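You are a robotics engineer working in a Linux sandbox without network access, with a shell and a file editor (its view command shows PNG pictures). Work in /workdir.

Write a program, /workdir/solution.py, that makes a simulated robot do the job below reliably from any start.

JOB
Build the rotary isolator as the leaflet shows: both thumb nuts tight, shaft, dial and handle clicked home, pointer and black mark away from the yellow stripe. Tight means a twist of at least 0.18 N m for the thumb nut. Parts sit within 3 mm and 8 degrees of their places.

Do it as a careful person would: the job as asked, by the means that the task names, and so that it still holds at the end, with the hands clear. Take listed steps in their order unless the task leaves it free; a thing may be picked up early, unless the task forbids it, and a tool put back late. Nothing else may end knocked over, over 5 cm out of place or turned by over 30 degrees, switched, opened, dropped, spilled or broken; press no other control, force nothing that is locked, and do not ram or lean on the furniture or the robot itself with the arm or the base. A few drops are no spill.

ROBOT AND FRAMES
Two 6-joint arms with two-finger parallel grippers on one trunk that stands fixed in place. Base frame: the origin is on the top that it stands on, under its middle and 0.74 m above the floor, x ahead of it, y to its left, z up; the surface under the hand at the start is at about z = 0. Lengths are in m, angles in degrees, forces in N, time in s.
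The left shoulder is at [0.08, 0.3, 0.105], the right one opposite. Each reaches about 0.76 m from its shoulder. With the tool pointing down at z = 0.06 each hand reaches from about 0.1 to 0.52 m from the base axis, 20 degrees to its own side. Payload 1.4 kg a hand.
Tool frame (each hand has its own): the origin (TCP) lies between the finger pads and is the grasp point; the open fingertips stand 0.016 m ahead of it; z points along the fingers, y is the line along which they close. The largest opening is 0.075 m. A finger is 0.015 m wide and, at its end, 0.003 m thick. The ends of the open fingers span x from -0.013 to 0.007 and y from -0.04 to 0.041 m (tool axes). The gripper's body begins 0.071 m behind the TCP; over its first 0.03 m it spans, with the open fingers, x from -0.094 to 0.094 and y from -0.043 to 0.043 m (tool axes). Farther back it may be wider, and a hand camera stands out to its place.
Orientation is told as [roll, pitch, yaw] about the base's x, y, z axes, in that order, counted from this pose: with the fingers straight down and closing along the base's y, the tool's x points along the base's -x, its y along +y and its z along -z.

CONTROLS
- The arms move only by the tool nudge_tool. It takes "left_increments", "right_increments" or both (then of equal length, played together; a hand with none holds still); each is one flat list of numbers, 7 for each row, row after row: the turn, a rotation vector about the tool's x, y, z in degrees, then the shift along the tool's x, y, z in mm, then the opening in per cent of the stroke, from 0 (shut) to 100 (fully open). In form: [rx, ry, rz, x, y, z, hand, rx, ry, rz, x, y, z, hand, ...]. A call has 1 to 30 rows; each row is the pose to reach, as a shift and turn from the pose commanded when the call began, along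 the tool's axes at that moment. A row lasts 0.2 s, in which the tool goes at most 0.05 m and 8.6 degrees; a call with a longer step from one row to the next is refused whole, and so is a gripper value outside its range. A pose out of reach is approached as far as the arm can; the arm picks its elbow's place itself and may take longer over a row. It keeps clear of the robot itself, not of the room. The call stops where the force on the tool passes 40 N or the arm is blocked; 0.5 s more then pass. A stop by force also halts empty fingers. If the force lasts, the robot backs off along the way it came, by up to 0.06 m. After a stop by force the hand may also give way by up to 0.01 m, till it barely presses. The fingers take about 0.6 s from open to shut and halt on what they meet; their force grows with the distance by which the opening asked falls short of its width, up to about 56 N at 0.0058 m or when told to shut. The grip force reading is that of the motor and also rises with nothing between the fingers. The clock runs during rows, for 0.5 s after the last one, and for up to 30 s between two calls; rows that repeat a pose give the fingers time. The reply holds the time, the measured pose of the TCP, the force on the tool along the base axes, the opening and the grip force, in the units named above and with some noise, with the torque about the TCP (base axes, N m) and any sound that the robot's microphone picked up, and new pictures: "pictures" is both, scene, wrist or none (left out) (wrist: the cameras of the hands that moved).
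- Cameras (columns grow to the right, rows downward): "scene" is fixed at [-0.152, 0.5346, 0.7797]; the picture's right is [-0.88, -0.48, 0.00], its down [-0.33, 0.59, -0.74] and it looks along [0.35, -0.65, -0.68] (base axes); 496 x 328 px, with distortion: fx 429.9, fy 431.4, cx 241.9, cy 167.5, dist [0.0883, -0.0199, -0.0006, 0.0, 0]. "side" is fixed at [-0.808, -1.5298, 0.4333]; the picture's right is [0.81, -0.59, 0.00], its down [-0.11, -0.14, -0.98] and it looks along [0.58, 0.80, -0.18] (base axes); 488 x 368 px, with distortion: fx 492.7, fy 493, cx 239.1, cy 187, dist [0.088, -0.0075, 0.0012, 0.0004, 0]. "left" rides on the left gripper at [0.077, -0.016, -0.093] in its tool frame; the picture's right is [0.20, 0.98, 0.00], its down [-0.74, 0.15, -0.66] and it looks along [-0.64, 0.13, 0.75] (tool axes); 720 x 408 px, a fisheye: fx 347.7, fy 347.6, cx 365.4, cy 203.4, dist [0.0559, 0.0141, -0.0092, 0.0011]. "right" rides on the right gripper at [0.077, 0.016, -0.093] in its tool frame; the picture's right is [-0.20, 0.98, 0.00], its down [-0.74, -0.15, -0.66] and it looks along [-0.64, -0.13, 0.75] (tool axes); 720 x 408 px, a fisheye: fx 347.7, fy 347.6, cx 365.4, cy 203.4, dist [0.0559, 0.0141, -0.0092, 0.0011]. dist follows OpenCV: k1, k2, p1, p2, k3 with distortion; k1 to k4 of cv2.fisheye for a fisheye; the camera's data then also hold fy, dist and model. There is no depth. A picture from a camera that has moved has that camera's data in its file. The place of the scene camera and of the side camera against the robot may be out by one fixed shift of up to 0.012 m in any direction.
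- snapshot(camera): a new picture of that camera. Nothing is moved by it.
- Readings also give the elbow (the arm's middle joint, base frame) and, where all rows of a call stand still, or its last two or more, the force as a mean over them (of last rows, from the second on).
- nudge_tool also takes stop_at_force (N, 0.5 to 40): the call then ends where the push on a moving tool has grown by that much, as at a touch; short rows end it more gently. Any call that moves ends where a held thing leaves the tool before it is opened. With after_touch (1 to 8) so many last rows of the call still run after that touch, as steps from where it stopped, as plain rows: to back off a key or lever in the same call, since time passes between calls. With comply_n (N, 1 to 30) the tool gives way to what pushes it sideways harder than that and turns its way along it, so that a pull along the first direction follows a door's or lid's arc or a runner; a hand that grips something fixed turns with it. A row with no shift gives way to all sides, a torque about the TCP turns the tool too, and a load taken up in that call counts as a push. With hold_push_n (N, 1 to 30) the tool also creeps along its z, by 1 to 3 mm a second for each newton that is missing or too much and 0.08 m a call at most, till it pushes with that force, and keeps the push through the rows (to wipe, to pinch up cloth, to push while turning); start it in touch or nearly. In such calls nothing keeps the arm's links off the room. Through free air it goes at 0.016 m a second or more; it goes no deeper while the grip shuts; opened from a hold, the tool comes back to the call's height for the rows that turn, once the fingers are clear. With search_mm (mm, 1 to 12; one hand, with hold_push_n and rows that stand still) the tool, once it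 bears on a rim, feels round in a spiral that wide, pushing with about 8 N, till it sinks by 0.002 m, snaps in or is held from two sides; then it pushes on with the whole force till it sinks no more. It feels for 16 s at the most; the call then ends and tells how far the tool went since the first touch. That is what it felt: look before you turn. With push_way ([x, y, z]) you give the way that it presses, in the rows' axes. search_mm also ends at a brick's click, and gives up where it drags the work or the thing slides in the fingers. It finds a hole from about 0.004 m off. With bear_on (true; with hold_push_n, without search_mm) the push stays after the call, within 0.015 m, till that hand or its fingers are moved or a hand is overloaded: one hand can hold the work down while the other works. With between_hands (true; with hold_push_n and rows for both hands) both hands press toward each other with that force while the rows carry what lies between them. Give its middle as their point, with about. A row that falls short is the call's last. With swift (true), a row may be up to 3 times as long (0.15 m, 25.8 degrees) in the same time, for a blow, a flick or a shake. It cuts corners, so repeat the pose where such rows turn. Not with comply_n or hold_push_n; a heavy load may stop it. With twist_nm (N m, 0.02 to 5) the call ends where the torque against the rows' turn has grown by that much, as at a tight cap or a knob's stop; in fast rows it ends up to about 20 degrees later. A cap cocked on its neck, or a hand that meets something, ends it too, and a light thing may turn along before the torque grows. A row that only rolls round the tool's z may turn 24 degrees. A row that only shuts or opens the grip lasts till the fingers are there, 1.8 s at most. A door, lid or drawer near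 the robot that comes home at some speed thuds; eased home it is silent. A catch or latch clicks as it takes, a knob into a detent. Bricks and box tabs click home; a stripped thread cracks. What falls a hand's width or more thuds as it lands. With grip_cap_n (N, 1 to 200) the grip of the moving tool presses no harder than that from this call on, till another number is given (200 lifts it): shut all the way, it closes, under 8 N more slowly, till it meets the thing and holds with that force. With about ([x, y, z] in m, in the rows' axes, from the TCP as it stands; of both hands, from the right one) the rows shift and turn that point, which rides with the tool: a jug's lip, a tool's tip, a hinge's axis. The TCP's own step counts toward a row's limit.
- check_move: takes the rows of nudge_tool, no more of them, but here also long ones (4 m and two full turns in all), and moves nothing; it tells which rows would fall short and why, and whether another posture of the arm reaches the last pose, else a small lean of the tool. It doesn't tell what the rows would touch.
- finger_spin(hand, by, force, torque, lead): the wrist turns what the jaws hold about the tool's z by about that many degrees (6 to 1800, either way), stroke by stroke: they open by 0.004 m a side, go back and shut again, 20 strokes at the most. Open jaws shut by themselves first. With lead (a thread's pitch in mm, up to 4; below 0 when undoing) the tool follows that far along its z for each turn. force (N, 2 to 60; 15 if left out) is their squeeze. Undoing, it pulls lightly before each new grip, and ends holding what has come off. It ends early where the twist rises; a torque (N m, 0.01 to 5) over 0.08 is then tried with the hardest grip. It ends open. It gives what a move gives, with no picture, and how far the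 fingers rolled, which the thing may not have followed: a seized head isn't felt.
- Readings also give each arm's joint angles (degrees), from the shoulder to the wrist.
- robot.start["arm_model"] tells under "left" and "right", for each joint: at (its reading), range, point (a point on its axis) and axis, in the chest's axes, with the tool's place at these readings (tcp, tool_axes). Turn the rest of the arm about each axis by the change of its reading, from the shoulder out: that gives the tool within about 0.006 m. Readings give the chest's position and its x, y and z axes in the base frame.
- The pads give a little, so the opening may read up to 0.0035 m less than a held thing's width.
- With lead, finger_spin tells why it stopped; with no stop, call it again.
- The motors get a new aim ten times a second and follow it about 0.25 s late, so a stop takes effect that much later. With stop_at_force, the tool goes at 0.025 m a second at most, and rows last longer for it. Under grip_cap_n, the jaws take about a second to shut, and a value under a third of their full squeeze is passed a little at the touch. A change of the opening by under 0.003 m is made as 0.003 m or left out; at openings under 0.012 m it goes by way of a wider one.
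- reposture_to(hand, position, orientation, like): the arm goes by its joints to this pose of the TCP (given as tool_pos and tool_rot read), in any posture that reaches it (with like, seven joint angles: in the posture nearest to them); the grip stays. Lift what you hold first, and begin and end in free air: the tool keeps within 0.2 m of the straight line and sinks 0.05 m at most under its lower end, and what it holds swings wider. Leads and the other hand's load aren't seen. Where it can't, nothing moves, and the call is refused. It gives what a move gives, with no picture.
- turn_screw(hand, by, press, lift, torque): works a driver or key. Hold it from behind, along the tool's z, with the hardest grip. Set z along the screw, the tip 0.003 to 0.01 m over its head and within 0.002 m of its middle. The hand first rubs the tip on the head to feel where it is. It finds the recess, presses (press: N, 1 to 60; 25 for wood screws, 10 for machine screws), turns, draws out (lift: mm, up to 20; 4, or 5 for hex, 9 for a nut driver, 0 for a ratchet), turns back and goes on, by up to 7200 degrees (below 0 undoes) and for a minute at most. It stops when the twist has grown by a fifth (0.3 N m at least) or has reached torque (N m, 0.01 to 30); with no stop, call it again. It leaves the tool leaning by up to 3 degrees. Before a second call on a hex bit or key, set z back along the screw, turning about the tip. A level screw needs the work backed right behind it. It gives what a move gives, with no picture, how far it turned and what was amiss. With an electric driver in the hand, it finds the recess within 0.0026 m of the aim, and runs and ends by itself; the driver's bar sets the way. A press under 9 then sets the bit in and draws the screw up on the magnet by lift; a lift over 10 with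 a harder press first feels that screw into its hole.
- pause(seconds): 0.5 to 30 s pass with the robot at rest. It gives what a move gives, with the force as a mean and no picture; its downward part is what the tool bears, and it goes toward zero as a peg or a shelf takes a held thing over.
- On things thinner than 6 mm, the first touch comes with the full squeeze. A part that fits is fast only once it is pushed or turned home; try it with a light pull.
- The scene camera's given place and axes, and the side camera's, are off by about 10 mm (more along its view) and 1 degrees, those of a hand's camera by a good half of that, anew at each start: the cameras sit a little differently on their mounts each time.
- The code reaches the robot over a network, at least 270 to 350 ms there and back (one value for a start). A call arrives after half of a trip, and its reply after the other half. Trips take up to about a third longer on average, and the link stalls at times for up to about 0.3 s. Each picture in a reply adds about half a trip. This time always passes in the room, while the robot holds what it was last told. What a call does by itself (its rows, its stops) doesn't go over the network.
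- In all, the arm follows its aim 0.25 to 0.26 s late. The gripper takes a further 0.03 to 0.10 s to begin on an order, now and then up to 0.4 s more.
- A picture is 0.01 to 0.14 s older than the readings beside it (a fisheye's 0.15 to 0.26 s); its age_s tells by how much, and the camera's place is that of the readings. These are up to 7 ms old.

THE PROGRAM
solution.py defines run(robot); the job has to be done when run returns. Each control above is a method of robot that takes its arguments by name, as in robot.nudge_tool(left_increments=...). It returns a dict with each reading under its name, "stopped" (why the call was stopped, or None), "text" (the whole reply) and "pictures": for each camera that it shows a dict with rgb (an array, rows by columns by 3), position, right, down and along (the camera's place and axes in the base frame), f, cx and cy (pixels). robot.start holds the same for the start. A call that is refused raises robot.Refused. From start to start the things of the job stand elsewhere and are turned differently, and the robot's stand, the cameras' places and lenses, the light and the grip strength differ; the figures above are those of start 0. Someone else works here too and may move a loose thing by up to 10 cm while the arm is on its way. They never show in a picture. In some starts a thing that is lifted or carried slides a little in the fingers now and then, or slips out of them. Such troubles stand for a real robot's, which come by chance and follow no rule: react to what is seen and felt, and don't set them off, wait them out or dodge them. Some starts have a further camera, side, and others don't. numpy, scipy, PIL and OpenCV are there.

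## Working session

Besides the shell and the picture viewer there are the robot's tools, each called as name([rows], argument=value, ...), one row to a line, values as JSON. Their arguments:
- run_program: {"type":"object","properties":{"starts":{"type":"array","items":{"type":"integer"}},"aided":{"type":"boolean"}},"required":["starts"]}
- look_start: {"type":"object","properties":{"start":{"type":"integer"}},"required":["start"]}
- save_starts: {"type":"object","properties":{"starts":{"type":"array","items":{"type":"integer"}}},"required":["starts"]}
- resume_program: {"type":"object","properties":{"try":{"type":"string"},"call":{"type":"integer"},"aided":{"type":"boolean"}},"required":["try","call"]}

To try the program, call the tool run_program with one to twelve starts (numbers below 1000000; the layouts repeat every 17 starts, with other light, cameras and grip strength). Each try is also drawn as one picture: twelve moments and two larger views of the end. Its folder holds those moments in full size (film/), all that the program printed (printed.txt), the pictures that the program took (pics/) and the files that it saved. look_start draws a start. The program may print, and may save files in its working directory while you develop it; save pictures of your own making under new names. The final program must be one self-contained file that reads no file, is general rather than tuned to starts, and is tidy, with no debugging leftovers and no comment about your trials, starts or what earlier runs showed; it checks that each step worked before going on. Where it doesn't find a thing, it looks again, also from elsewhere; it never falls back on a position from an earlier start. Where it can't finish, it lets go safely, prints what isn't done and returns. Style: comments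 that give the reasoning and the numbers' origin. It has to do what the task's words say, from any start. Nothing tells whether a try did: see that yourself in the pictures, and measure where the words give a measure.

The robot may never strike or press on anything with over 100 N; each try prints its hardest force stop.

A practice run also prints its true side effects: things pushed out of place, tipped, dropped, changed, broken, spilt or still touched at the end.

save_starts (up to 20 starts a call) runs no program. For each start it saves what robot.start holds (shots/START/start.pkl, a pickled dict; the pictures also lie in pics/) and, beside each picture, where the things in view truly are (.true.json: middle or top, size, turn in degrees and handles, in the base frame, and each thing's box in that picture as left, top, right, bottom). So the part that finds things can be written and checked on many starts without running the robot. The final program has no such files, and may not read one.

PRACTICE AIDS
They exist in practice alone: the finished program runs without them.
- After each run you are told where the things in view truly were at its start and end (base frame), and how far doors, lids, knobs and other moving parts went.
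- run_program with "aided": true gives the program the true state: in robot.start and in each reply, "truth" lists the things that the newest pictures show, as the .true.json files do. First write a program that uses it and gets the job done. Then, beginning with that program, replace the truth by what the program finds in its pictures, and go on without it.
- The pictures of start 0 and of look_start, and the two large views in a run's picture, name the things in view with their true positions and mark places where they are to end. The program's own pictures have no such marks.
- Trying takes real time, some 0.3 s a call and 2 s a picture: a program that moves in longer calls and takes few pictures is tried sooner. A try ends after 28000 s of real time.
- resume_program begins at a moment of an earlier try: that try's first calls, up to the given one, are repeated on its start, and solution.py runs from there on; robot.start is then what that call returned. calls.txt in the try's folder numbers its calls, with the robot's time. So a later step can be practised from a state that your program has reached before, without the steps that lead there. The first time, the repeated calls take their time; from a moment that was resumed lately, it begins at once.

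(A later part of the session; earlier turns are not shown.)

run_program(starts=[100,102,106,107,111,112,114,115,117,120,121,122])

```text
start 100: the program ran to its end; ended at 1825 s after 855 calls; force stops 0; side effects: none; picture: runs/048_start100/film.png
truly, at the start (base frame, m): contact deck middle [0.46, 0.237, 0.008], turned -14.0 degrees; contact bridge middle [0.199, -0.142, 0.005], turned 37.0 degrees; switch cam middle [0.421, -0.126, 0.006], turned 31.0 degrees; contact deck middle [0.377, 0.386, 0.008], turned 159.0 degrees; contact bridge middle [0.301, -0.388, 0.005], turned 131.0 degrees; switch cam middle [0.251, 0.085, 0.006], turned 123.0 degrees; contact deck middle [0.152, -0.056, 0.008], turned -85.0 degrees; contact bridge middle [0.127, -0.358, 0.005], turned 66.0 degrees; switch cam middle [0.111, -0.175, 0.006], turned -113.0 degrees; end plate middle [0.145, 0.161, 0.007], turned 90.0 degrees; square shaft middle [0.374, -0.016, 0.047], turned -86.0 degrees; thumb nut middle [0.246, -0.228, 0.007], turned 165.0 degrees; thumb nut middle [0.265, -0.171, 0.007], turned -143.0 degrees; dial plate middle [0.358, -0.255, 0.012], turned 10.0 degrees; switch handle middle [0.211, -0.379, 0.015], turned 40.0 degrees; leaflet middle [0.562, -0.101, 0.133], turned -91.0 degrees
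truly, at the end (base frame, m): contact deck middle [0.293, -0.045, 0.024], turned -94.0 degrees; contact bridge middle [0.272, -0.044, 0.025], turned -94.0 degrees; switch cam middle [0.293, -0.046, 0.041], turned 86.0 degrees; contact deck middle [0.293, -0.046, 0.04], turned -94.0 degrees; contact bridge middle [0.272, -0.044, 0.041], turned 86.0 degrees; switch cam middle [0.293, -0.046, 0.025], turned 86.0 degrees; contact deck middle [0.293, -0.046, 0.056], turned -94.0 degrees; contact bridge middle [0.272, -0.044, 0.057], turned 86.0 degrees; switch cam middle [0.293, -0.046, 0.057], turned 86.0 degrees; end plate middle [0.293, -0.046, 0.07], turned 86.0 degrees; square shaft middle [0.293, -0.046, 0.057], turned -94.0 degrees; thumb nut middle [0.29, -0.084, 0.076], turned 102.0 degrees; thumb nut middle [0.296, -0.008, 0.076], turned -2.0 degrees; dial plate middle [0.293, -0.046, 0.083], turned -95.0 degrees; switch handle middle [0.293, -0.046, 0.109], turned -95.0 degrees; leaflet middle [0.562, -0.101, 0.133], turned -91.0 degrees
shaft: the shaft does not click home
shaft: the shaft does not click home
shaft: the shaft does not click home
cam: the cam can't be taken from this side
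cam: the cam can't be taken from this side
cam: the cam can't be taken from this side
done 15 cpu 164 wall 3173 MB 300

start 102: the program ran to its end; ended at 1661 s after 747 calls; force stops 0; side effects: none; picture: runs/048_start102/film.png
truly, at the start (base frame, m): contact deck middle [0.058, -0.145, 0.008], turned -56.0 degrees; contact bridge middle [0.332, -0.11, 0.005], turned -144.0 degrees; switch cam middle [0.177, -0.389, 0.006], turned 169.0 degrees; contact deck middle [0.284, 0.037, 0.008], turned -104.0 degrees; contact bridge middle [0.356, -0.478, 0.005], turned 43.0 degrees; switch cam middle [0.239, -0.56, 0.006], turned -120.0 degrees; contact deck middle [0.216, 0.161, 0.008], turned -133.0 degrees; contact bridge middle [0.418, -0.435, 0.005], turned -26.0 degrees; switch cam middle [0.132, -0.459, 0.006], turned -84.0 degrees; end plate middle [0.144, 0.011, 0.007], turned 80.0 degrees; square shaft middle [0.213, -0.038, 0.047], turned -88.0 degrees; thumb nut middle [0.341, -0.171, 0.007], turned 25.0 degrees; thumb nut middle [0.346, -0.223, 0.007], turned 20.0 degrees; dial plate middle [0.255, -0.352, 0.012], turned 87.0 degrees; switch handle middle [0.273, -0.506, 0.015], turned 162.0 degrees; isolator base middle [0.245, -0.2, 0.042], turned -90.0 degrees
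truly, at the end (base frame, m): contact deck middle [0.246, -0.201, 0.024], turned -89.0 degrees; contact bridge middle [0.225, -0.2, 0.025], turned -89.0 degrees; switch cam middle [0.245, -0.201, 0.025], turned -90.0 degrees; contact deck middle [0.245, -0.202, 0.04], turned -89.0 degrees; contact bridge middle [0.225, -0.2, 0.057], turned 90.0 degrees; switch cam middle [0.245, -0.201, 0.057], turned -89.0 degrees; contact deck middle [0.246, -0.2, 0.056], turned -90.0 degrees; contact bridge middle [0.224, -0.202, 0.041], turned -89.0 degrees; switch cam middle [0.245, -0.201, 0.041], turned -90.0 degrees; end plate middle [0.246, -0.202, 0.07], turned 90.0 degrees; square shaft middle [0.245, -0.201, 0.057], turned -90.0 degrees; thumb nut middle [0.245, -0.163, 0.076], turned -6.0 degrees; thumb nut middle [0.245, -0.239, 0.076], turned 176.0 degrees; dial plate middle [0.245, -0.201, 0.083], turned -89.0 degrees; switch handle middle [0.246, -0.201, 0.109], turned -90.0 degrees; isolator base middle [0.245, -0.201, 0.042], turned -90.0 degrees
brown deck: the brown deck can't be taken from this side
brown deck: the brown deck can't be taken from this side
brown deck: the brown deck is no longer where it was seen
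black deck: the black deck slipped out of the fingers
black deck: the base can't be made out
cam: the right arm was stopped: stopped in row 6 (right hand): the held thing left the tool; the commanded pose is now the measured one
grey deck: the grey deck can't be made out in the fingers
grey deck: the grey deck sticks on its way down
done 15 cpu 157 wall 2871 MB 328

start 106: the program ran to its end; ended at 1463 s after 699 calls; force stops 0; side effects: none; picture: runs/048_start106/film.png
truly, at the start (base frame, m): contact deck middle [0.149, -0.038, 0.008], turned -141.0 degrees; contact bridge middle [0.121, -0.393, 0.005], turned -1.0 degrees; switch cam middle [0.43, -0.431, 0.006], turned -167.0 degrees; contact deck middle [0.344, 0.195, 0.008], turned -132.0 degrees; contact bridge middle [0.242, -0.48, 0.005], turned 31.0 degrees; switch cam middle [0.28, -0.589, 0.006], turned 100.0 degrees; contact deck middle [0.131, 0.085, 0.008], turned -8.0 degrees; contact bridge middle [0.424, -0.125, 0.005], turned 38.0 degrees; switch cam middle [0.145, -0.171, 0.006], turned 62.0 degrees; end plate middle [0.313, 0.072, 0.007], turned 85.0 degrees; square shaft middle [0.33, -0.025, 0.047], turned -71.0 degrees; thumb nut middle [0.413, -0.288, 0.007], turned 68.0 degrees; thumb nut middle [0.229, -0.365, 0.007], turned 178.0 degrees; dial plate middle [0.157, -0.291, 0.012], turned -117.0 degrees; switch handle middle [0.354, -0.474, 0.015], turned -157.0 degrees; leaflet middle [0.578, -0.18, 0.133], turned -90.0 degrees
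truly, at the end (base frame, m): contact deck middle [0.296, -0.149, 0.024], turned -91.0 degrees; contact bridge middle [0.275, -0.149, 0.057], turned 89.0 degrees; switch cam middle [0.295, -0.15, 0.041], turned -92.0 degrees; contact deck middle [0.295, -0.149, 0.04], turned -91.0 degrees; contact bridge middle [0.274, -0.149, 0.041], turned 89.0 degrees; switch cam middle [0.295, -0.15, 0.057], turned 88.0 degrees; contact deck middle [0.296, -0.149, 0.056], turned -91.0 degrees; contact bridge middle [0.275, -0.149, 0.025], turned 89.0 degrees; switch cam middle [0.295, -0.15, 0.025], turned -92.0 degrees; end plate middle [0.296, -0.15, 0.07], turned 89.0 degrees; square shaft middle [0.295, -0.15, 0.057], turned -92.0 degrees; thumb nut middle [0.296, -0.112, 0.076], turned -146.0 degrees; thumb nut middle [0.295, -0.188, 0.076], turned -61.0 degrees; dial plate middle [0.295, -0.15, 0.083], turned -90.0 degrees; switch handle middle [0.296, -0.15, 0.109], turned -91.0 degrees; leaflet middle [0.578, -0.18, 0.133], turned -90.0 degrees
bridge: the fingers don't get down round the bridge
done 15 cpu 138 wall 2629 MB 305

start 107: the program ran to its end; ended at 1671 s after 789 calls; force stops 0; side effects: none; picture: runs/048_start107/film.png
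truly, at the start (base frame, m): contact deck middle [0.15, -0.089, 0.008], turned 151.0 degrees; contact bridge middle [0.143, -0.006, 0.005], turned 143.0 degrees; switch cam middle [0.351, -0.289, 0.006], turned 178.0 degrees; contact deck middle [0.374, 0.076, 0.008], turned -75.0 degrees; contact bridge middle [0.235, -0.436, 0.005], turned 67.0 degrees; switch cam middle [0.27, -0.337, 0.006], turned -112.0 degrees; contact deck middle [0.401, 0.294, 0.008], turned 133.0 degrees; contact bridge middle [0.17, -0.299, 0.005], turned 45.0 degrees; switch cam middle [0.436, -0.185, 0.006], turned -119.0 degrees; end plate middle [0.27, 0.194, 0.007], turned 173.0 degrees; square shaft middle [0.332, -0.01, 0.047], turned -62.0 degrees; thumb nut middle [0.408, -0.399, 0.007], turned -84.0 degrees; thumb nut middle [0.39, -0.493, 0.007], turned 71.0 degrees; dial plate middle [0.276, -0.274, 0.012], turned -104.0 degrees; switch handle middle [0.205, -0.531, 0.015], turned 13.0 degrees; isolator base middle [0.295, -0.15, 0.042], turned -90.0 degrees
truly, at the end (base frame, m): contact deck middle [0.298, -0.148, 0.024], turned -93.0 degrees; contact bridge middle [0.277, -0.147, 0.025], turned 87.0 degrees; switch cam middle [0.298, -0.148, 0.041], turned -93.0 degrees; contact deck middle [0.298, -0.148, 0.04], turned -93.0 degrees; contact bridge middle [0.277, -0.147, 0.057], turned 88.0 degrees; switch cam middle [0.298, -0.148, 0.057], turned -93.0 degrees; contact deck middle [0.298, -0.148, 0.056], turned -92.0 degrees; contact bridge middle [0.278, -0.147, 0.041], turned 87.0 degrees; switch cam middle [0.298, -0.148, 0.025], turned -93.0 degrees; end plate middle [0.298, -0.149, 0.07], turned 87.0 degrees; square shaft middle [0.298, -0.148, 0.057],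 turned -93.0 degrees; thumb nut middle [0.299, -0.11, 0.076], turned 86.0 degrees; thumb nut middle [0.296, -0.186, 0.076], turned -144.0 degrees; dial plate middle [0.298, -0.148, 0.083], turned -92.0 degrees; switch handle middle [0.298, -0.148, 0.109], turned -92.0 degrees; isolator base middle [0.298, -0.148, 0.042], turned -93.0 degrees
shaft: the shaft does not click home
shaft: the shaft does not click home
shaft: the shaft does not click home
shaft: the shaft is no longer where it was seen
end plate: the fingers don't get down round the end plate
done 15 cpu 163 wall 2744 MB 317

start 111: the program ran to its end; ended at 1643 s after 758 calls; force stops 0; side effects: none; picture: runs/048_start111/film.png
truly, at the start (base frame, m): contact deck middle [0.378, -0.006, 0.008], turned 10.0 degrees; contact bridge middle [0.399, -0.145, 0.005], turned 129.0 degrees; switch cam middle [0.411, -0.376, 0.006], turned 174.0 degrees; contact deck middle [0.17, -0.11, 0.008], turned -134.0 degrees; contact bridge middle [0.399, -0.309, 0.005], turned 66.0 degrees; switch cam middle [0.263, -0.406, 0.006], turned -73.0 degrees; contact deck middle [0.143, 0.059, 0.008], turned 89.0 degrees; contact bridge middle [0.242, -0.355, 0.005], turned -106.0 degrees; switch cam middle [0.349, -0.441, 0.006], turned -99.0 degrees; end plate middle [0.302, 0.209, 0.007], turned 140.0 degrees; square shaft middle [0.277, -0.025, 0.047], turned -114.0 degrees; thumb nut middle [0.335, -0.332, 0.007], turned -24.0 degrees; thumb nut middle [0.306, -0.554, 0.007], turned -122.0 degrees; dial plate middle [0.186, -0.422, 0.012], turned 101.0 degrees; switch handle middle [0.151, -0.281, 0.015], turned -119.0 degrees; isolator base middle [0.295, -0.15, 0.042], turned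 -90.0 degrees
truly, at the end (base frame, m): contact deck middle [0.297, -0.148, 0.024], turned -93.0 degrees; contact bridge middle [0.276, -0.147, 0.025], turned -93.0 degrees; switch cam middle [0.297, -0.148, 0.025], turned -92.0 degrees; contact deck middle [0.296, -0.148, 0.04], turned -93.0 degrees; contact bridge middle [0.276, -0.147, 0.041], turned 87.0 degrees; switch cam middle [0.297, -0.148, 0.041], turned -93.0 degrees; contact deck middle [0.297, -0.147, 0.056], turned -93.0 degrees; contact bridge middle [0.276, -0.146, 0.057], turned -93.0 degrees; switch cam middle [0.296, -0.148, 0.057], turned -92.0 degrees; end plate middle [0.296, -0.148, 0.07], turned -92.0 degrees; square shaft middle [0.296, -0.148, 0.057], turned 87.0 degrees; thumb nut middle [0.298, -0.11, 0.076], turned 126.0 degrees; thumb nut middle [0.295, -0.186, 0.076], turned -99.0 degrees; dial plate middle [0.296, -0.148, 0.083], turned -92.0 degrees; switch handle middle [0.297, -0.148, 0.109], turned -93.0 degrees; isolator base middle [0.296, -0.148, 0.042], turned -93.0 degrees
done 15 cpu 174 wall 2708 MB 303

start 112: the program ran to its end; ended at 1565 s after 700 calls; force stops 0; side effects: none; picture: runs/048_start112/film.png
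truly, at the start (base frame, m): contact deck middle [0.042, 0.156, 0.008], turned 161.0 degrees; contact bridge middle [0.211, -0.403, 0.005], turned 53.0 degrees; switch cam middle [0.184, 0.013, 0.006], turned 94.0 degrees; contact deck middle [0.103, -0.097, 0.008], turned -4.0 degrees; contact bridge middle [0.025, -0.501, 0.005], turned -116.0 degrees; switch cam middle [0.397, -0.194, 0.006], turned 88.0 degrees; contact deck middle [0.317, 0.008, 0.008], turned -52.0 degrees; contact bridge middle [0.327, -0.442, 0.005], turned 144.0 degrees; switch cam middle [0.209, -0.342, 0.006], turned 98.0 degrees; end plate middle [0.373, 0.123, 0.007], turned -157.0 degrees; square shaft middle [0.326, -0.118, 0.047], turned -77.0 degrees; thumb nut middle [0.144, -0.229, 0.007], turned -54.0 degrees; thumb nut middle [0.319, -0.328, 0.007], turned 153.0 degrees; dial plate middle [0.236, -0.273, 0.012], turned 74.0 degrees; switch handle middle [0.13, -0.375, 0.015], turned 80.0 degrees; leaflet middle [0.532, -0.154, 0.133], turned -93.0 degrees
truly, at the end (base frame, m): contact deck middle [0.247, -0.148, 0.024], turned -92.0 degrees; contact bridge middle [0.226, -0.147, 0.025], turned -92.0 degrees; switch cam middle [0.246, -0.148, 0.041], turned 88.0 degrees; contact deck middle [0.246, -0.148, 0.04], turned -92.0 degrees; contact bridge middle [0.226, -0.147, 0.057], turned -93.0 degrees; switch cam middle [0.246, -0.148, 0.025], turned 88.0 degrees; contact deck middle [0.246, -0.148, 0.056], turned -93.0 degrees; contact bridge middle [0.225, -0.148, 0.041], turned 88.0 degrees; switch cam middle [0.246, -0.148, 0.057], turned -92.0 degrees; end plate middle [0.247, -0.149, 0.07], turned -92.0 degrees; square shaft middle [0.246, -0.149, 0.057], turned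 88.0 degrees; thumb nut middle [0.247, -0.111, 0.076], turned 83.0 degrees; thumb nut middle [0.245, -0.187, 0.076], turned -54.0 degrees; dial plate middle [0.246, -0.149, 0.083], turned -92.0 degrees; switch handle middle [0.247, -0.149, 0.109], turned -91.0 degrees; leaflet middle [0.532, -0.154, 0.133], turned -93.0 degrees
shaft: the shaft does not go on
shaft: the right arm is at the end of its reach
bridge: the bridge can't be made out in the fingers
bridge: the bridge can't be made out in the fingers
bridge: the bridge is no longer where it was seen
done 15 cpu 154 wall 2600 MB 316

start 114: the simulator could not run this start; take another

start 115: the program ran to its end; ended at 1653 s after 729 calls; force stops 0; side effects: none; picture: runs/048_start115/film.png
truly, at the start (base frame, m): contact deck middle [0.344, -0.036, 0.008], turned 107.0 degrees; contact bridge middle [0.258, -0.41, 0.005], turned -18.0 degrees; switch cam middle [0.27, -0.486, 0.006], turned 150.0 degrees; contact deck middle [0.422, 0.131, 0.008], turned 97.0 degrees; contact bridge middle [0.134, -0.344, 0.005], turned -58.0 degrees; switch cam middle [0.181, -0.273, 0.006], turned -82.0 degrees; contact deck middle [0.258, 0.111, 0.008], turned -34.0 degrees; contact bridge middle [0.264, -0.311, 0.005], turned -115.0 degrees; switch cam middle [0.249, -0.363, 0.006], turned -82.0 degrees; end plate middle [0.135, -0.179, 0.007], turned -75.0 degrees; square shaft middle [0.276, -0.088, 0.047], turned -83.0 degrees; thumb nut middle [0.319, -0.604, 0.007], turned 18.0 degrees; thumb nut middle [0.306, -0.34, 0.007], turned -89.0 degrees; dial plate middle [0.412, -0.147, 0.012], turned -94.0 degrees; switch handle middle [0.157, -0.538, 0.015], turned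 40.0 degrees; isolator base middle [0.295, -0.2, 0.042], turned -90.0 degrees
truly, at the end (base frame, m): contact deck middle [0.297, -0.199, 0.024], turned -92.0 degrees; contact bridge middle [0.276, -0.198, 0.041], turned 88.0 degrees; switch cam middle [0.296, -0.199, 0.057], turned -92.0 degrees; contact deck middle [0.297, -0.199, 0.04], turned -92.0 degrees; contact bridge middle [0.275, -0.198, 0.057], turned -92.0 degrees; switch cam middle [0.296, -0.199, 0.041], turned -92.0 degrees; contact deck middle [0.296, -0.199, 0.056], turned -92.0 degrees; contact bridge middle [0.276, -0.198, 0.025], turned -92.0 degrees; switch cam middle [0.296, -0.199, 0.025], turned -92.0 degrees; end plate middle [0.297, -0.199, 0.07], turned 88.0 degrees; square shaft middle [0.296, -0.199, 0.057], turned -91.0 degrees; thumb nut middle [0.295, -0.237, 0.076], turned -131.0 degrees; thumb nut middle [0.297, -0.161, 0.076], turned -1.0 degrees; dial plate middle [0.296, -0.199, 0.083], turned -92.0 degrees; switch handle middle [0.297, -0.199, 0.109], turned -92.0 degrees; isolator base middle [0.296, -0.199, 0.042], turned -92.0 degrees
shaft: the shaft does not click home
grey deck: the right arm was stopped: stopped in row 11 (right hand): the held thing left the tool; the commanded pose is now the measured one
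bridge: the bridge is no longer where it was seen
end plate: the end plate can't be made out in the fingers
end plate: the end plate can't be made out in the fingers
done 15 cpu 159 wall 2791 MB 309

start 117: the program ran to its end; ended at 1708 s after 816 calls; force stops 0; side effects: none; picture: runs/048_start117/film.png
truly, at the start (base frame, m): contact deck middle [0.46, 0.237, 0.008], turned -14.0 degrees; contact bridge middle [0.199, -0.142, 0.005], turned 37.0 degrees; switch cam middle [0.421, -0.126, 0.006], turned 31.0 degrees; contact deck middle [0.377, 0.386, 0.008], turned 159.0 degrees; contact bridge middle [0.301, -0.388, 0.005], turned 131.0 degrees; switch cam middle [0.251, 0.085, 0.006], turned 123.0 degrees; contact deck middle [0.152, -0.056, 0.008], turned -85.0 degrees; contact bridge middle [0.127, -0.358, 0.005], turned 66.0 degrees; switch cam middle [0.111, -0.175, 0.006], turned -113.0 degrees; end plate middle [0.145, 0.161, 0.007], turned 90.0 degrees; square shaft middle [0.374, -0.016, 0.047], turned -86.0 degrees; thumb nut middle [0.246, -0.228, 0.007], turned 165.0 degrees; thumb nut middle [0.265, -0.171, 0.007], turned -143.0 degrees; dial plate middle [0.358, -0.255, 0.012], turned 10.0 degrees; switch handle middle [0.211, -0.379, 0.015], turned 40.0 degrees; leaflet middle [0.562, -0.101, 0.133], turned -91.0 degrees
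truly, at the end (base frame, m): contact deck middle [0.289, -0.04, 0.024], turned -101.0 degrees; contact bridge middle [0.268, -0.036, 0.025], turned -100.0 degrees; switch cam middle [0.289, -0.04, 0.041], turned 80.0 degrees; contact deck middle [0.288, -0.04, 0.04], turned -101.0 degrees; contact bridge middle [0.268, -0.036, 0.041], turned 79.0 degrees; switch cam middle [0.289, -0.04, 0.025], turned 79.0 degrees; contact deck middle [0.288, -0.041, 0.056], turned -101.0 degrees; contact bridge middle [0.268, -0.037, 0.057], turned 79.0 degrees; switch cam middle [0.289, -0.04, 0.057], turned -100.0 degrees; end plate middle [0.288, -0.04, 0.07], turned 79.0 degrees; square shaft middle [0.289, -0.04, 0.057], turned -100.0 degrees; thumb nut middle [0.282, -0.078, 0.076], turned 135.0 degrees; thumb nut middle [0.296, -0.003, 0.076], turned -13.0 degrees; dial plate middle [0.289, -0.04, 0.083], turned -100.0 degrees; switch handle middle [0.289, -0.04, 0.109], turned -100.0 degrees; leaflet middle [0.562, -0.101, 0.133], turned -91.0 degrees
black deck: the fingers don't get down round the black deck
cam: the cam can't be taken from this side
cam: the cam can't be taken from this side
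cam: the cam can't be taken from this side
bridge: the right arm falls short of its aim
handle: the handle does not click home
done 15 cpu 169 wall 2883 MB 291

start 120: the program ran to its end; ended at 1648 s after 766 calls; force stops 0; side effects: none; picture: runs/048_start120/film.png
truly, at the start (base frame, m): contact deck middle [0.194, 0.112, 0.008], turned -102.0 degrees; contact bridge middle [0.158, -0.168, 0.005], turned -44.0 degrees; switch cam middle [0.169, -0.092, 0.006], turned -11.0 degrees; contact deck middle [-0.006, -0.199, 0.008], turned 61.0 degrees; contact bridge middle [0.349, -0.411, 0.005], turned -92.0 degrees; switch cam middle [0.358, -0.302, 0.006], turned -78.0 degrees; contact deck middle [0.075, 0.069, 0.008], turned -65.0 degrees; contact bridge middle [0.246, -0.303, 0.005], turned -87.0 degrees; switch cam middle [0.479, -0.467, 0.006], turned -140.0 degrees; end plate middle [0.23, -0.034, 0.007], turned -15.0 degrees; square shaft middle [0.185, -0.245, 0.047], turned -10.0 degrees; thumb nut middle [0.534, -0.313, 0.007], turned 93.0 degrees; thumb nut middle [0.584, -0.367, 0.007], turned -135.0 degrees; dial plate middle [0.439, -0.259, 0.012], turned -12.0 degrees; switch handle middle [0.445, -0.593, 0.015], turned -141.0 degrees; isolator base middle [0.315, -0.18, 0.042], turned -45.0 degrees
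truly, at the end (base frame, m): contact deck middle [0.327, -0.179, 0.024], turned -56.0 degrees; contact bridge middle [0.31, -0.19, 0.025], turned 124.0 degrees; switch cam middle [0.328, -0.179, 0.041], turned -55.0 degrees; contact deck middle [0.328, -0.178, 0.04], turned -56.0 degrees; contact bridge middle [0.311, -0.19, 0.057], turned -56.0 degrees; switch cam middle [0.328, -0.178, 0.025], turned -55.0 degrees; contact deck middle [0.328, -0.178, 0.056], turned -56.0 degrees; contact bridge middle [0.311, -0.189, 0.041], turned 124.0 degrees; switch cam middle [0.328, -0.178, 0.057], turned -55.0 degrees; end plate middle [0.328, -0.179, 0.07], turned -56.0 degrees; square shaft middle [0.327, -0.178, 0.057], turned -55.0 degrees; thumb nut middle [0.306, -0.147, 0.076], turned 92.0 degrees; thumb nut middle [0.349, -0.21, 0.076], turned 168.0 degrees; dial plate middle [0.328, -0.178, 0.083], turned -56.0 degrees; switch handle middle [0.328, -0.178, 0.109], turned -55.0 degrees; isolator base middle [0.327, -0.178, 0.042], turned -56.0 degrees
black deck: the black deck can't be taken from this side
black deck: the black deck can't be taken from this side
black deck: the black deck can't be taken from this side
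black deck: the black deck can't be taken from this side
end plate: the end plate can't be made out in the fingers
end plate: the end plate can't be made out in the fingers
end plate: the end plate can't be made out in the fingers
done 15 cpu 173 wall 2690 MB 307

start 121: the program ran to its end; ended at 1637 s after 572 calls; force stops 0; side effects: none; picture: runs/048_start121/film.png
truly, at the start (base frame, m): contact deck middle [0.221, 0.074, 0.008], turned 133.0 degrees; contact bridge middle [0.216, -0.414, 0.005], turned 161.0 degrees; switch cam middle [0.405, -0.19, 0.006], turned -103.0 degrees; contact deck middle [0.358, -0.005, 0.008], turned -144.0 degrees; contact bridge middle [0.296, -0.477, 0.005], turned -156.0 degrees; switch cam middle [0.106, -0.2, 0.006], turned -140.0 degrees; contact deck middle [0.185, 0.213, 0.008], turned 38.0 degrees; contact bridge middle [0.253, -0.573, 0.005], turned -95.0 degrees; switch cam middle [0.145, -0.35, 0.006], turned -179.0 degrees; end plate middle [0.148, -0.105, 0.007], turned -103.0 degrees; square shaft middle [0.222, -0.043, 0.047], turned -123.0 degrees; thumb nut middle [0.164, -0.564, 0.007], turned 39.0 degrees; thumb nut middle [0.412, -0.257, 0.007], turned 59.0 degrees; dial plate middle [0.291, -0.317, 0.012], turned -157.0 degrees; switch handle middle [0.405, -0.447, 0.015], turned 124.0 degrees; isolator base middle [0.295, -0.15, 0.042], turned -90.0 degrees
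truly, at the end (base frame, m): contact deck middle [0.296, -0.143, 0.024], turned -89.0 degrees; contact bridge middle [0.216, -0.414, 0.005], turned 161.0 degrees; switch cam middle [0.405, -0.19, 0.006], turned -103.0 degrees; contact deck middle [0.358, -0.005, 0.008], turned -144.0 degrees; contact bridge middle [0.296, -0.477, 0.005], turned -156.0 degrees; switch cam middle [0.106, -0.2, 0.006], turned -140.0 degrees; contact deck middle [0.185, 0.213, 0.008], turned 38.0 degrees; contact bridge middle [0.253, -0.573, 0.005], turned -95.0 degrees; switch cam middle [0.145, -0.35, 0.006], turned -179.0 degrees; end plate middle [0.148, -0.105, 0.007], turned -103.0 degrees; square shaft middle [0.296, -0.144, 0.057], turned -89.0 degrees; thumb nut middle [0.164, -0.564, 0.007], turned 39.0 degrees; thumb nut middle [0.412, -0.257, 0.007], turned 59.0 degrees; dial plate middle [0.291, -0.317, 0.012], turned -157.0 degrees; switch handle middle [0.405, -0.447, 0.015], turned 124.0 degrees; isolator base middle [0.296, -0.144, 0.042], turned -90.0 degrees
brown deck: the brown deck can't be made out in the fingers
brown deck: the brown deck can't be made out in the fingers
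brown deck: the brown deck can't be made out in the fingers
brown deck: the brown deck does not go on
brown deck: the brown deck is not in its seat
brown deck: the brown deck is no longer where it was seen
brown deck: the base is nowhere to be seen
brown deck: the brown deck is nowhere to be seen
brown deck: the brown deck is nowhere to be seen
brown deck: the brown deck is nowhere to be seen
brown deck: the brown deck is nowhere to be seen
brown deck: the brown deck is nowhere to be seen
brown deck: the brown deck is nowhere to be seen
brown deck: the brown deck is nowhere to be seen
brown deck: the brown deck is nowhere to be seen
brown deck: the brown deck is nowhere to be seen
STOP 16 tries at the brown deck failed
done 1 cpu 290 wall 2272 MB 364

start 122: the program ran to its end; ended at 1477 s after 675 calls; force stops 0; side effects: none; picture: runs/048_start122/film.png
truly, at the start (base frame, m): contact deck middle [0.252, 0.109, 0.008], turned 168.0 degrees; contact bridge middle [0.267, -0.383, 0.005], turned 16.0 degrees; switch cam middle [0.388, -0.121, 0.006], turned -89.0 degrees; contact deck middle [0.447, 0.103, 0.008], turned 4.0 degrees; contact bridge middle [0.138, -0.369, 0.005], turned -13.0 degrees; switch cam middle [0.241, -0.496, 0.006], turned 90.0 degrees; contact deck middle [0.359, -0.037, 0.008], turned -74.0 degrees; contact bridge middle [0.361, -0.554, 0.005], turned -39.0 degrees; switch cam middle [0.313, -0.554, 0.006], turned -150.0 degrees; end plate middle [0.075, -0.128, 0.007], turned -77.0 degrees; square shaft middle [0.184, -0.198, 0.047], turned -66.0 degrees; thumb nut middle [0.382, -0.278, 0.007], turned -2.0 degrees; thumb nut middle [0.347, -0.636, 0.007], turned 129.0 degrees; dial plate middle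 [0.185, -0.569, 0.012], turned 7.0 degrees; switch handle middle [0.314, -0.494, 0.015], turned 8.0 degrees; isolator base middle [0.295, -0.2, 0.042], turned -90.0 degrees
truly, at the end (base frame, m): contact deck middle [0.297, -0.2, 0.024], turned -90.0 degrees; contact bridge middle [0.276, -0.201, 0.025], turned 90.0 degrees; switch cam middle [0.296, -0.201, 0.025], turned -91.0 degrees; contact deck middle [0.296, -0.2, 0.04], turned -90.0 degrees; contact bridge middle [0.276, -0.2, 0.041], turned 90.0 degrees; switch cam middle [0.296, -0.2, 0.041], turned 89.0 degrees; contact deck middle [0.296, -0.2, 0.056], turned -90.0 degrees; contact bridge middle [0.276, -0.2, 0.057], turned 90.0 degrees; switch cam middle [0.296, -0.2, 0.057], turned -91.0 degrees; end plate middle [0.296, -0.201, 0.07], turned -90.0 degrees; square shaft middle [0.296, -0.2, 0.057], turned -91.0 degrees; thumb nut middle [0.296, -0.162, 0.076], turned 65.0 degrees; thumb nut middle [0.296, -0.238, 0.076], turned -83.0 degrees; dial plate middle [0.296, -0.2, 0.083], turned -90.0 degrees; switch handle middle [0.297, -0.2, 0.109], turned -91.0 degrees; isolator base middle [0.296, -0.2, 0.042], turned -90.0 degrees
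shaft: the shaft does not go on
bridge: the bridge is no longer where it was seen
done 15 cpu 144 wall 2536 MB 323
```

```bash
cd /workdir/runs; grep -E "^(PIC|STEP|TROUBLE|move|fetch|shut|held|slides|at |feel|fitted|CALL|  (new )?(brown deck|base|shaft|fingers))" 048_start121/dev.txt | sed -n '/STEP  *brown deck 0/,$p' | awk '/^PIC/{p=$2;next}{print p, $0}' | head -110 | cut -c1-140; grep fingers 048_start121/dev.txt | head -4
```

```text
 STEP  brown deck 0
 fetch  brown deck ((-37, 0, 0, 0, 0, 0), np.float64(1.2))
22   base           r m=0.63 e=0.54 b=0.79 k=0.63 n=86 r=321 1.38 0.28
22   brown deck     r m=0.73 e=0.58 b=0.83 k=0.99 n=277 r=162 1.62 0.71
23   base           r m=0.59 e=0.46 b=0.78 k=0.63 n=68 r=311 1.13 0.23
23   brown deck     r m=0.75 e=0.61 b=0.82 k=0.99 n=290 r=147 3.7 0.74
23 shut  55.6 50.0
24 slides  [0.72 0.67 0.67]
24   brown deck     r m=0.73 e=0.58 b=0.80 k=0.98 n=296 r=128 0.36 0.76
24 held  [  37.11    0.05   21.1  -179.91   -0.08   -0.36]
25   brown deck     r m=0.68 e=0.43 b=0.89 k=0.99 n=292 r=129 11.93 0.75
25   base           r m=0.77 e=0.66 b=0.95 k=0.77 n=81 r=245 1.44 0.31
25   shaft          r m=0.58 e=0.53 b=0.68 k=0.55 n=117 r=238 3.48 0.52
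25 held  [  37.15    0.09   21.39 -179.74   -0.14   -0.63]
25 at  [  0.62   1.42 100.24  -0.27  -0.19   0.75]
26   brown deck     r m=0.71 e=0.52 b=0.88 k=0.96 n=289 r=128 64.22 0.74
26 held  [  37.16    0.09   21.39 -179.74   -0.14   -0.62]
26 TROUBLE  the brown deck can't be made out in the fingers
26 STEP  brown deck 1
27   brown deck     r m=0.71 e=0.54 b=0.83 k=0.97 n=289 r=129 40.53 0.74
27   base           r m=0.75 e=0.70 b=0.85 k=0.71 n=269 r=374 1.72 0.94
27   shaft          r m=0.74 e=0.78 b=0.75 k=0.60 n=148 r=368 4.13 0.64
28   brown deck     r m=0.71 e=0.50 b=0.88 k=0.97 n=290 r=129 49.11 0.74
28   base           r m=0.76 e=0.65 b=0.93 k=0.76 n=82 r=246 3.13 0.31
28   shaft          r m=0.55 e=0.50 b=0.65 k=0.52 n=110 r=238 6.27 0.49
28 held  [  37.25    0.27   21.57 -179.89   -0.09   -1.29]
28 TROUBLE  the brown deck can't be made out in the fingers
28 STEP  brown deck 2
29   brown deck     r m=0.71 e=0.50 b=0.88 k=0.97 n=290 r=129 49.33 0.74
29   base           r m=0.72 e=0.64 b=0.94 k=0.59 n=78 r=245 0.54 0.3
29   shaft          r m=0.54 e=0.49 b=0.65 k=0.52 n=110 r=236 1.98 0.49
29 held  [  37.25    0.27   21.58 -179.88   -0.09   -1.28]
29 TROUBLE  the brown deck can't be made out in the fingers
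29 STEP  brown deck 3
29 move  brown deck right (0, 0, 0, 0, 0, 0) 2.18 [166.  38.] 171.13
30   brown deck     r m=0.72 e=0.53 b=0.85 k=1.00 n=292 r=129 3.13 0.75
30   base           r m=0.74 e=0.66 b=0.81 k=0.80 n=181 r=297 2.56 0.58
30   shaft          r m=0.68 e=0.71 b=0.70 k=0.56 n=74 r=291 1.72 0.33
30 held  [  37.18    0.23   21.73 -179.81   -0.11   -1.37]
30 held  [  37.18    0.23   21.73 -179.81   -0.11   -1.37]
31   base           r m=0.73 e=0.67 b=0.82 k=0.74 n=177 r=293 14.11 0.57
31   brown deck     r m=0.79 e=0.64 b=0.88 k=1.00 n=251 r=161 0.86 0.67
31 fetch  brown deck ((-37, 0, 0, 0, 0, 0), np.float64(3.1))
32   base           r m=0.74 e=0.66 b=0.82 k=0.81 n=154 r=296 4.5 0.5
32   brown deck     r m=0.77 e=0.61 b=0.89 k=0.99 n=253 r=161 12.73 0.68
33   base           r m=0.74 e=0.67 b=0.85 k=0.78 n=149 r=287 1.65 0.48
33   brown deck     r m=0.78 e=0.64 b=0.87 k=0.99 n=291 r=144 1.53 0.75
33 shut  55.4 49.9
34 slides  [0.74 0.69 0.7 ]
34   brown deck     r m=0.74 e=0.59 b=0.83 k=0.99 n=293 r=129 0.52 0.76
34   base           r m=0.72 e=0.68 b=0.81 k=0.67 n=186 r=290 4.72 0.6
34   shaft          r m=0.76 e=0.80 b=0.78 k=0.62 n=87 r=286 1.49 0.38
34 held  [  37.19    0.19   22.   -179.92    0.07    0.61]
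35   brown deck     r m=0.72 e=0.54 b=0.88 k=0.92 n=290 r=128 1.49 0.75
35   base           r m=0.74 e=0.64 b=0.91 k=0.76 n=81 r=247 2.58 0.31
35   shaft          r m=0.55 e=0.51 b=0.65 k=0.52 n=123 r=240 6.9 0.55
35 held  [  37.3     0.21   21.95 -179.96   -0.03    0.52]
35 at  [-0.22  2.32 98.98 -0.23 -0.06  0.85]
36   brown deck     r m=0.69 e=0.50 b=0.87 k=0.91 n=289 r=128 5.21 0.74
36 held  [  37.4     0.27   21.8  -179.9    -0.08    0.68]
36 held  [  37.4     0.27   21.8  -179.9    -0.08    0.68]
36 at  [-0.25  0.65 84.08 -0.01  0.09  0.11]
36 at  [-0.25  0.65 84.08 -0.01  0.09  0.11]
36 at  [-0.25  0.65 84.08 -0.01  0.09  0.11]
37   brown deck     r m=0.68 e=0.47 b=0.88 k=0.92 n=284 r=128 4.18 0.73
37 held  [  37.44    0.29   21.76 -179.81   -0.15    0.71]
37 held  [  37.44    0.29   21.76 -179.81   -0.15    0.71]
37 at  [ 0.8  -0.48 67.57 -0.04 -0.48 -0.06]
37 feel  [-2.4  0.   3. ] the right tool went since the first touch: [0.0004, 0.0001, 0.0]
38   brown deck     r m=0.68 e=0.47 b=0.88 k=0.91 n=286 r=128 17.33 0.74
38 held  [  37.45    0.35   21.66 -179.6    -0.35    0.96]
38 at  [ 0.88  0.11 68.    0.64 -0.38 -0.5 ]
38 TROUBLE  the brown deck does not go on
38 STEP  brown deck 4
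39   brown deck     r m=0.69 e=0.49 b=0.87 k=0.90 n=292 r=128 2.25 0.75
39   base           r m=0.72 e=0.64 b=0.92 k=0.62 n=82 r=246 1.73 0.31
39   shaft          r m=0.50 e=0.45 b=0.61 k=0.49 n=123 r=238 4.01 0.55
39 held  [  37.44    0.33   21.65 -179.58   -0.37    1.02]
39 at  [  0.55   0.8  100.    -0.51  -0.58   1.27]
40   brown deck     r m=0.67 e=0.46 b=0.87 k=0.88 n=292 r=128 8.44 0.75
40 held  [  37.45    0.35   21.61 -179.45   -0.48    1.13]
40 held  [  37.45    0.35   21.61 -179.45   -0.48    1.13]
40 at  [-0.47  0.42 84.55  0.02  0.15 -0.21]
40 at  [-0.47  0.42 84.55  0.02  0.15 -0.21]
40 at  [-0.47  0.42 84.55  0.02  0.15 -0.21]
41   brown deck     r m=0.68 e=0.48 b=0.88 k=0.89 n=286 r=128 6.49 0.74
41 held  [  37.45    0.37   21.58 -179.36   -0.57    1.21]
41 held  [  37.45    0.37   21.58 -179.36   -0.57    1.21]
41 at  [-0.39  0.29 67.45  0.69  0.21  0.29]
41 CALL 148 365.7 stopped in row 2 (right hand): it sank and bears again, or is held from two sides; the commanded pose is now the measured 
41 feel  [-0.4  1.1  2.4] the right tool went since the first touch: [-0.0009, 0.0039, -0.0121] | stopped in row 2 (right hand): it sank and
42   brown deck     r m=0.70 e=0.52 b=0.87 k=0.90 n=287 r=128 8.91 0.74
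42   shaft          r m=0.60 e=0.52 b=0.73 k=0.59 n=53 r=193 0.97 0.24
42 held  [  37.43    0.35   21.58 -179.35   -0.58    1.3 ]
42 at  [-0.61  1.07 60.64  0.96 -7.51  0.74]
42 at  [-0.61  1.07 60.64  0.96 -7.51  0.74]
42 CALL 150 369.3 stopped in row 4 (right hand): the force on the tool changed by as much as was asked; the commanded pose now lies on the r
42 held  [  37.43    0.35   21.58 -179.35   -0.58    1.3 ]
42 CALL 151 371.2 stopped in row 5 (right hand): the force on the tool changed by as much as was asked; the commanded pose now lies on the r
42 held  [  37.43    0.35   21.58 -179.35   -0.58    1.3 ]
42 held  [  37.43    0.35   21.58 -179.35   -0.58    1.3 ]
42 held  [  37.43    0.35   21.58 -179.35   -0.58    1.3 ]
42 held  [  37.43    0.35   21.58 -179.35   -0.58    1.3 ]
42 held  [  37.43    0.35   21.58 -179.35   -0.58    1.3 ]
42 at  [-6.09  1.01 -0.56 -0.17  1.84 -0.11]
43   base           r m=0.72 e=0.64 b=0.67 k=0.99 n=160 r=163 14.42 0.33
43   brown deck     r m=0.75 e=0.59 b=0.91 k=0.91 n=269 r=147 30.38 0.64
43   shaft          r m=0.53 e=0.45 b=0.67 k=0.54 n=139 r=155 24.88 0.65
44   base           r m=0.83 e=0.71 b=0.95 k=0.97 n=171 r=241 16.88 0.35
44   brown deck     r m=0.72 e=0.49 b=0.92 k=0.96 n=230 r=221 42.63 0.54
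  fingers        r m=0.69 e=0.78 b=0.65 k=0.52 n=216 r=126
  fingers        l m=0.73 e=0.86 b=0.65 k=0.52 n=216 r=116
  fingers        r m=0.79 e=0.84 b=0.80 k=0.64 n=216 r=126
  fingers        l m=0.65 e=0.87 b=0.47 k=0.38 n=216 r=116
```

```bash
cd /workdir/runs; grep -E "^(PIC|STEP|TROUBLE|move|fetch|shut|slides|fitted|  (new )?(brown deck|base|shaft|fingers))" 048_start121/dev.txt | awk '/^PIC/{p=$2;next} p>=44 {print p, $0}' | head -60 | cut -c1-140; cd ../dev; python snap.py 048_start121 26,38,42,44 60,60,660,408 1.25
```

```text
44   base           r m=0.83 e=0.71 b=0.95 k=0.97 n=171 r=241 16.88 0.35
44   brown deck     r m=0.72 e=0.49 b=0.92 k=0.96 n=230 r=221 42.63 0.54
44   shaft          r m=0.64 e=0.57 b=0.76 k=0.61 n=139 r=232 13.62 0.61
44 fitted  True [-1.25 -0.48  3.24  0.3  -1.89 -0.35] []
44 TROUBLE  the brown deck is not in its seat
44 STEP  brown deck 5
44 move  brown deck right (37, 180, 0, 0, 0, 0) 3.17 [ 142. -469.] 29.63
45   base           r m=0.70 e=0.54 b=0.80 k=0.94 n=163 r=183 2.62 0.33
45   brown deck     r m=0.80 e=0.71 b=0.83 k=0.98 n=237 r=168 19.95 0.6
45   shaft          r m=0.63 e=0.59 b=0.73 k=0.58 n=139 r=176 14.02 0.66
46   base           r m=0.78 e=0.62 b=0.95 k=0.94 n=136 r=162 3.45 0.28
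46   brown deck     r m=0.72 e=0.62 b=0.83 k=0.80 n=259 r=146 20.73 0.67
46   shaft          r m=0.69 e=0.70 b=0.74 k=0.60 n=139 r=154 15.36 0.61
46 shut  55.4 49.9
47 slides  [0.69 0.64 0.64]
47   brown deck     r m=0.67 e=0.57 b=0.74 k=0.81 n=264 r=130 3.46 0.68
47   base           r m=0.69 e=0.53 b=0.93 k=0.74 n=107 r=169 0.96 0.22
47   shaft          r m=0.69 e=0.66 b=0.79 k=0.63 n=106 r=160 9.36 0.47
48   brown deck     r m=0.65 e=0.57 b=0.72 k=0.76 n=268 r=130 0.81 0.69
48   shaft          r m=0.62 e=0.54 b=0.76 k=0.61 n=100 r=164 13.35 0.44
49   base           r m=0.42 e=0.36 b=0.37 k=0.65 n=272 r=178 0.87 0.56
49   shaft          r m=0.67 e=0.66 b=0.74 k=0.59 n=148 r=170 6.2 0.65
49 TROUBLE  the brown deck is no longer where it was seen
49 STEP  brown deck 6
50   base           r m=0.54 e=0.54 b=0.48 k=0.65 n=305 r=312 0.94 0.98
50   shaft          r m=0.70 e=0.71 b=0.74 k=0.60 n=148 r=306 3.06 0.65
50   new brown deck r m=0.14 e=0.18 b=0.10 k=0.08 n=209 r=326 0.0 [ 268. -331.    0.]
51   base           r m=0.50 e=0.52 b=0.51 k=0.45 n=241 r=293 7.68 0.82
51   shaft          r m=0.64 e=0.63 b=0.69 k=0.55 n=148 r=285 8.46 0.65
51   new base       r m=0.45 e=0.24 b=0.50 k=0.92 n=128 r=387 0.15 [ 166. -265.    0.]
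51   new brown deck r m=0.58 e=0.31 b=0.91 k=0.77 n=470 r=297 0.0 [ 280. -136.    0.]
52   new base       r m=0.34 e=0.15 b=0.64 k=0.39 n=166 r=314 0.15 [ 343. -244.    0.]
53   new base       r m=0.41 e=0.25 b=0.54 k=0.58 n=171 r=429 0.15 [ 481. -445.    0.]
53   new base       r m=0.57 e=0.60 b=0.50 k=0.62 n=261 r=360 1.15 [ 295. -178.    0.]
53   new brown deck r m=0.69 e=0.51 b=0.85 k=0.91 n=450 r=364 0.69 [ 283. -127.    0.]
54   base           r m=0.60 e=0.60 b=0.51 k=0.71 n=289 r=416 2.83 0.93
54   shaft          r m=0.70 e=0.68 b=0.77 k=0.62 n=138 r=410 0.18 0.6
55   new brown deck r m=0.42 e=0.45 b=0.31 k=0.51 n=179 r=445 0.0 [250. 449.   0.]
55   new brown deck r m=0.35 e=0.23 b=0.40 k=0.61 n=435 r=462 0.0 [316. 458.   0.]
56   base           r m=0.59 e=0.61 b=0.63 k=0.50 n=115 r=298 1.8 0.42
58   base           r m=0.54 e=0.62 b=0.44 k=0.51 n=186 r=345 1.08 0.68
58   shaft          r m=0.43 e=0.57 b=0.32 k=0.26 n=186 r=338 3.3 0.87
59   new brown deck r m=0.27 e=0.28 b=0.29 k=0.23 n=301 r=332 0.0 [ 235. -694.    0.]
60   base           r m=0.53 e=0.45 b=0.59 k=0.66 n=196 r=323 1.85 0.72
60   shaft          r m=0.10 e=0.06 b=0.14 k=0.12 n=109 r=316 1.91 0.48
60   new base       r m=0.51 e=0.38 b=0.60 k=0.69 n=217 r=323 0.15 [ 286. -181.    0.]
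60   new base       r m=0.41 e=0.22 b=0.38 k=0.93 n=187 r=497 0.15 [ -95. -178.    0.]
60   new brown deck r m=0.43 e=0.28 b=0.49 k=0.71 n=412 r=314 0.0 [ 286. -157.    0.]
61   new base       r m=0.38 e=0.17 b=0.40 k=0.84 n=182 r=310 0.15 [ 28. 257.   0.]
61   new base       r m=0.34 e=0.34 b=0.46 k=0.14 n=137 r=421 0.15 [307. 110.   0.]
63   new base       r m=0.24 e=0.09 b=0.52 k=0.20 n=180 r=460 0.15 [ 427. -700.    0.]
64   new base       r m=0.37 e=0.27 b=0.57 k=0.33 n=170 r=376 0.15 [  55. -337.    0.]
64   new base       r m=0.39 e=0.23 b=0.30 k=0.95 n=255 r=479 0.15 [ 334. -517.    0.]
64   new base       r m=0.31 e=0.26 b=0.48 k=0.21 n=293 r=410 0.15 [  91. -721.    0.]
65   new base       l m=0.34 e=0.21 b=0.42 k=0.52 n=295 r=330 0.15 [334. 470.   0.]
65   new brown deck l m=0.30 e=0.07 b=0.59 k=0.44 n=399 r=445 0.0 [-38. 554.   0.]
65 TROUBLE  the base is nowhere to be seen
65 STEP  brown deck 7
66   new base       r m=0.54 e=0.53 b=0.54 k=0.53 n=297 r=362 1.11 [ 298. -175.    0.]
66   new base       r m=0.20 e=0.15 b=0.28 k=0.22 n=139 r=428 0.15 [  61. -244.    0.]
213
```

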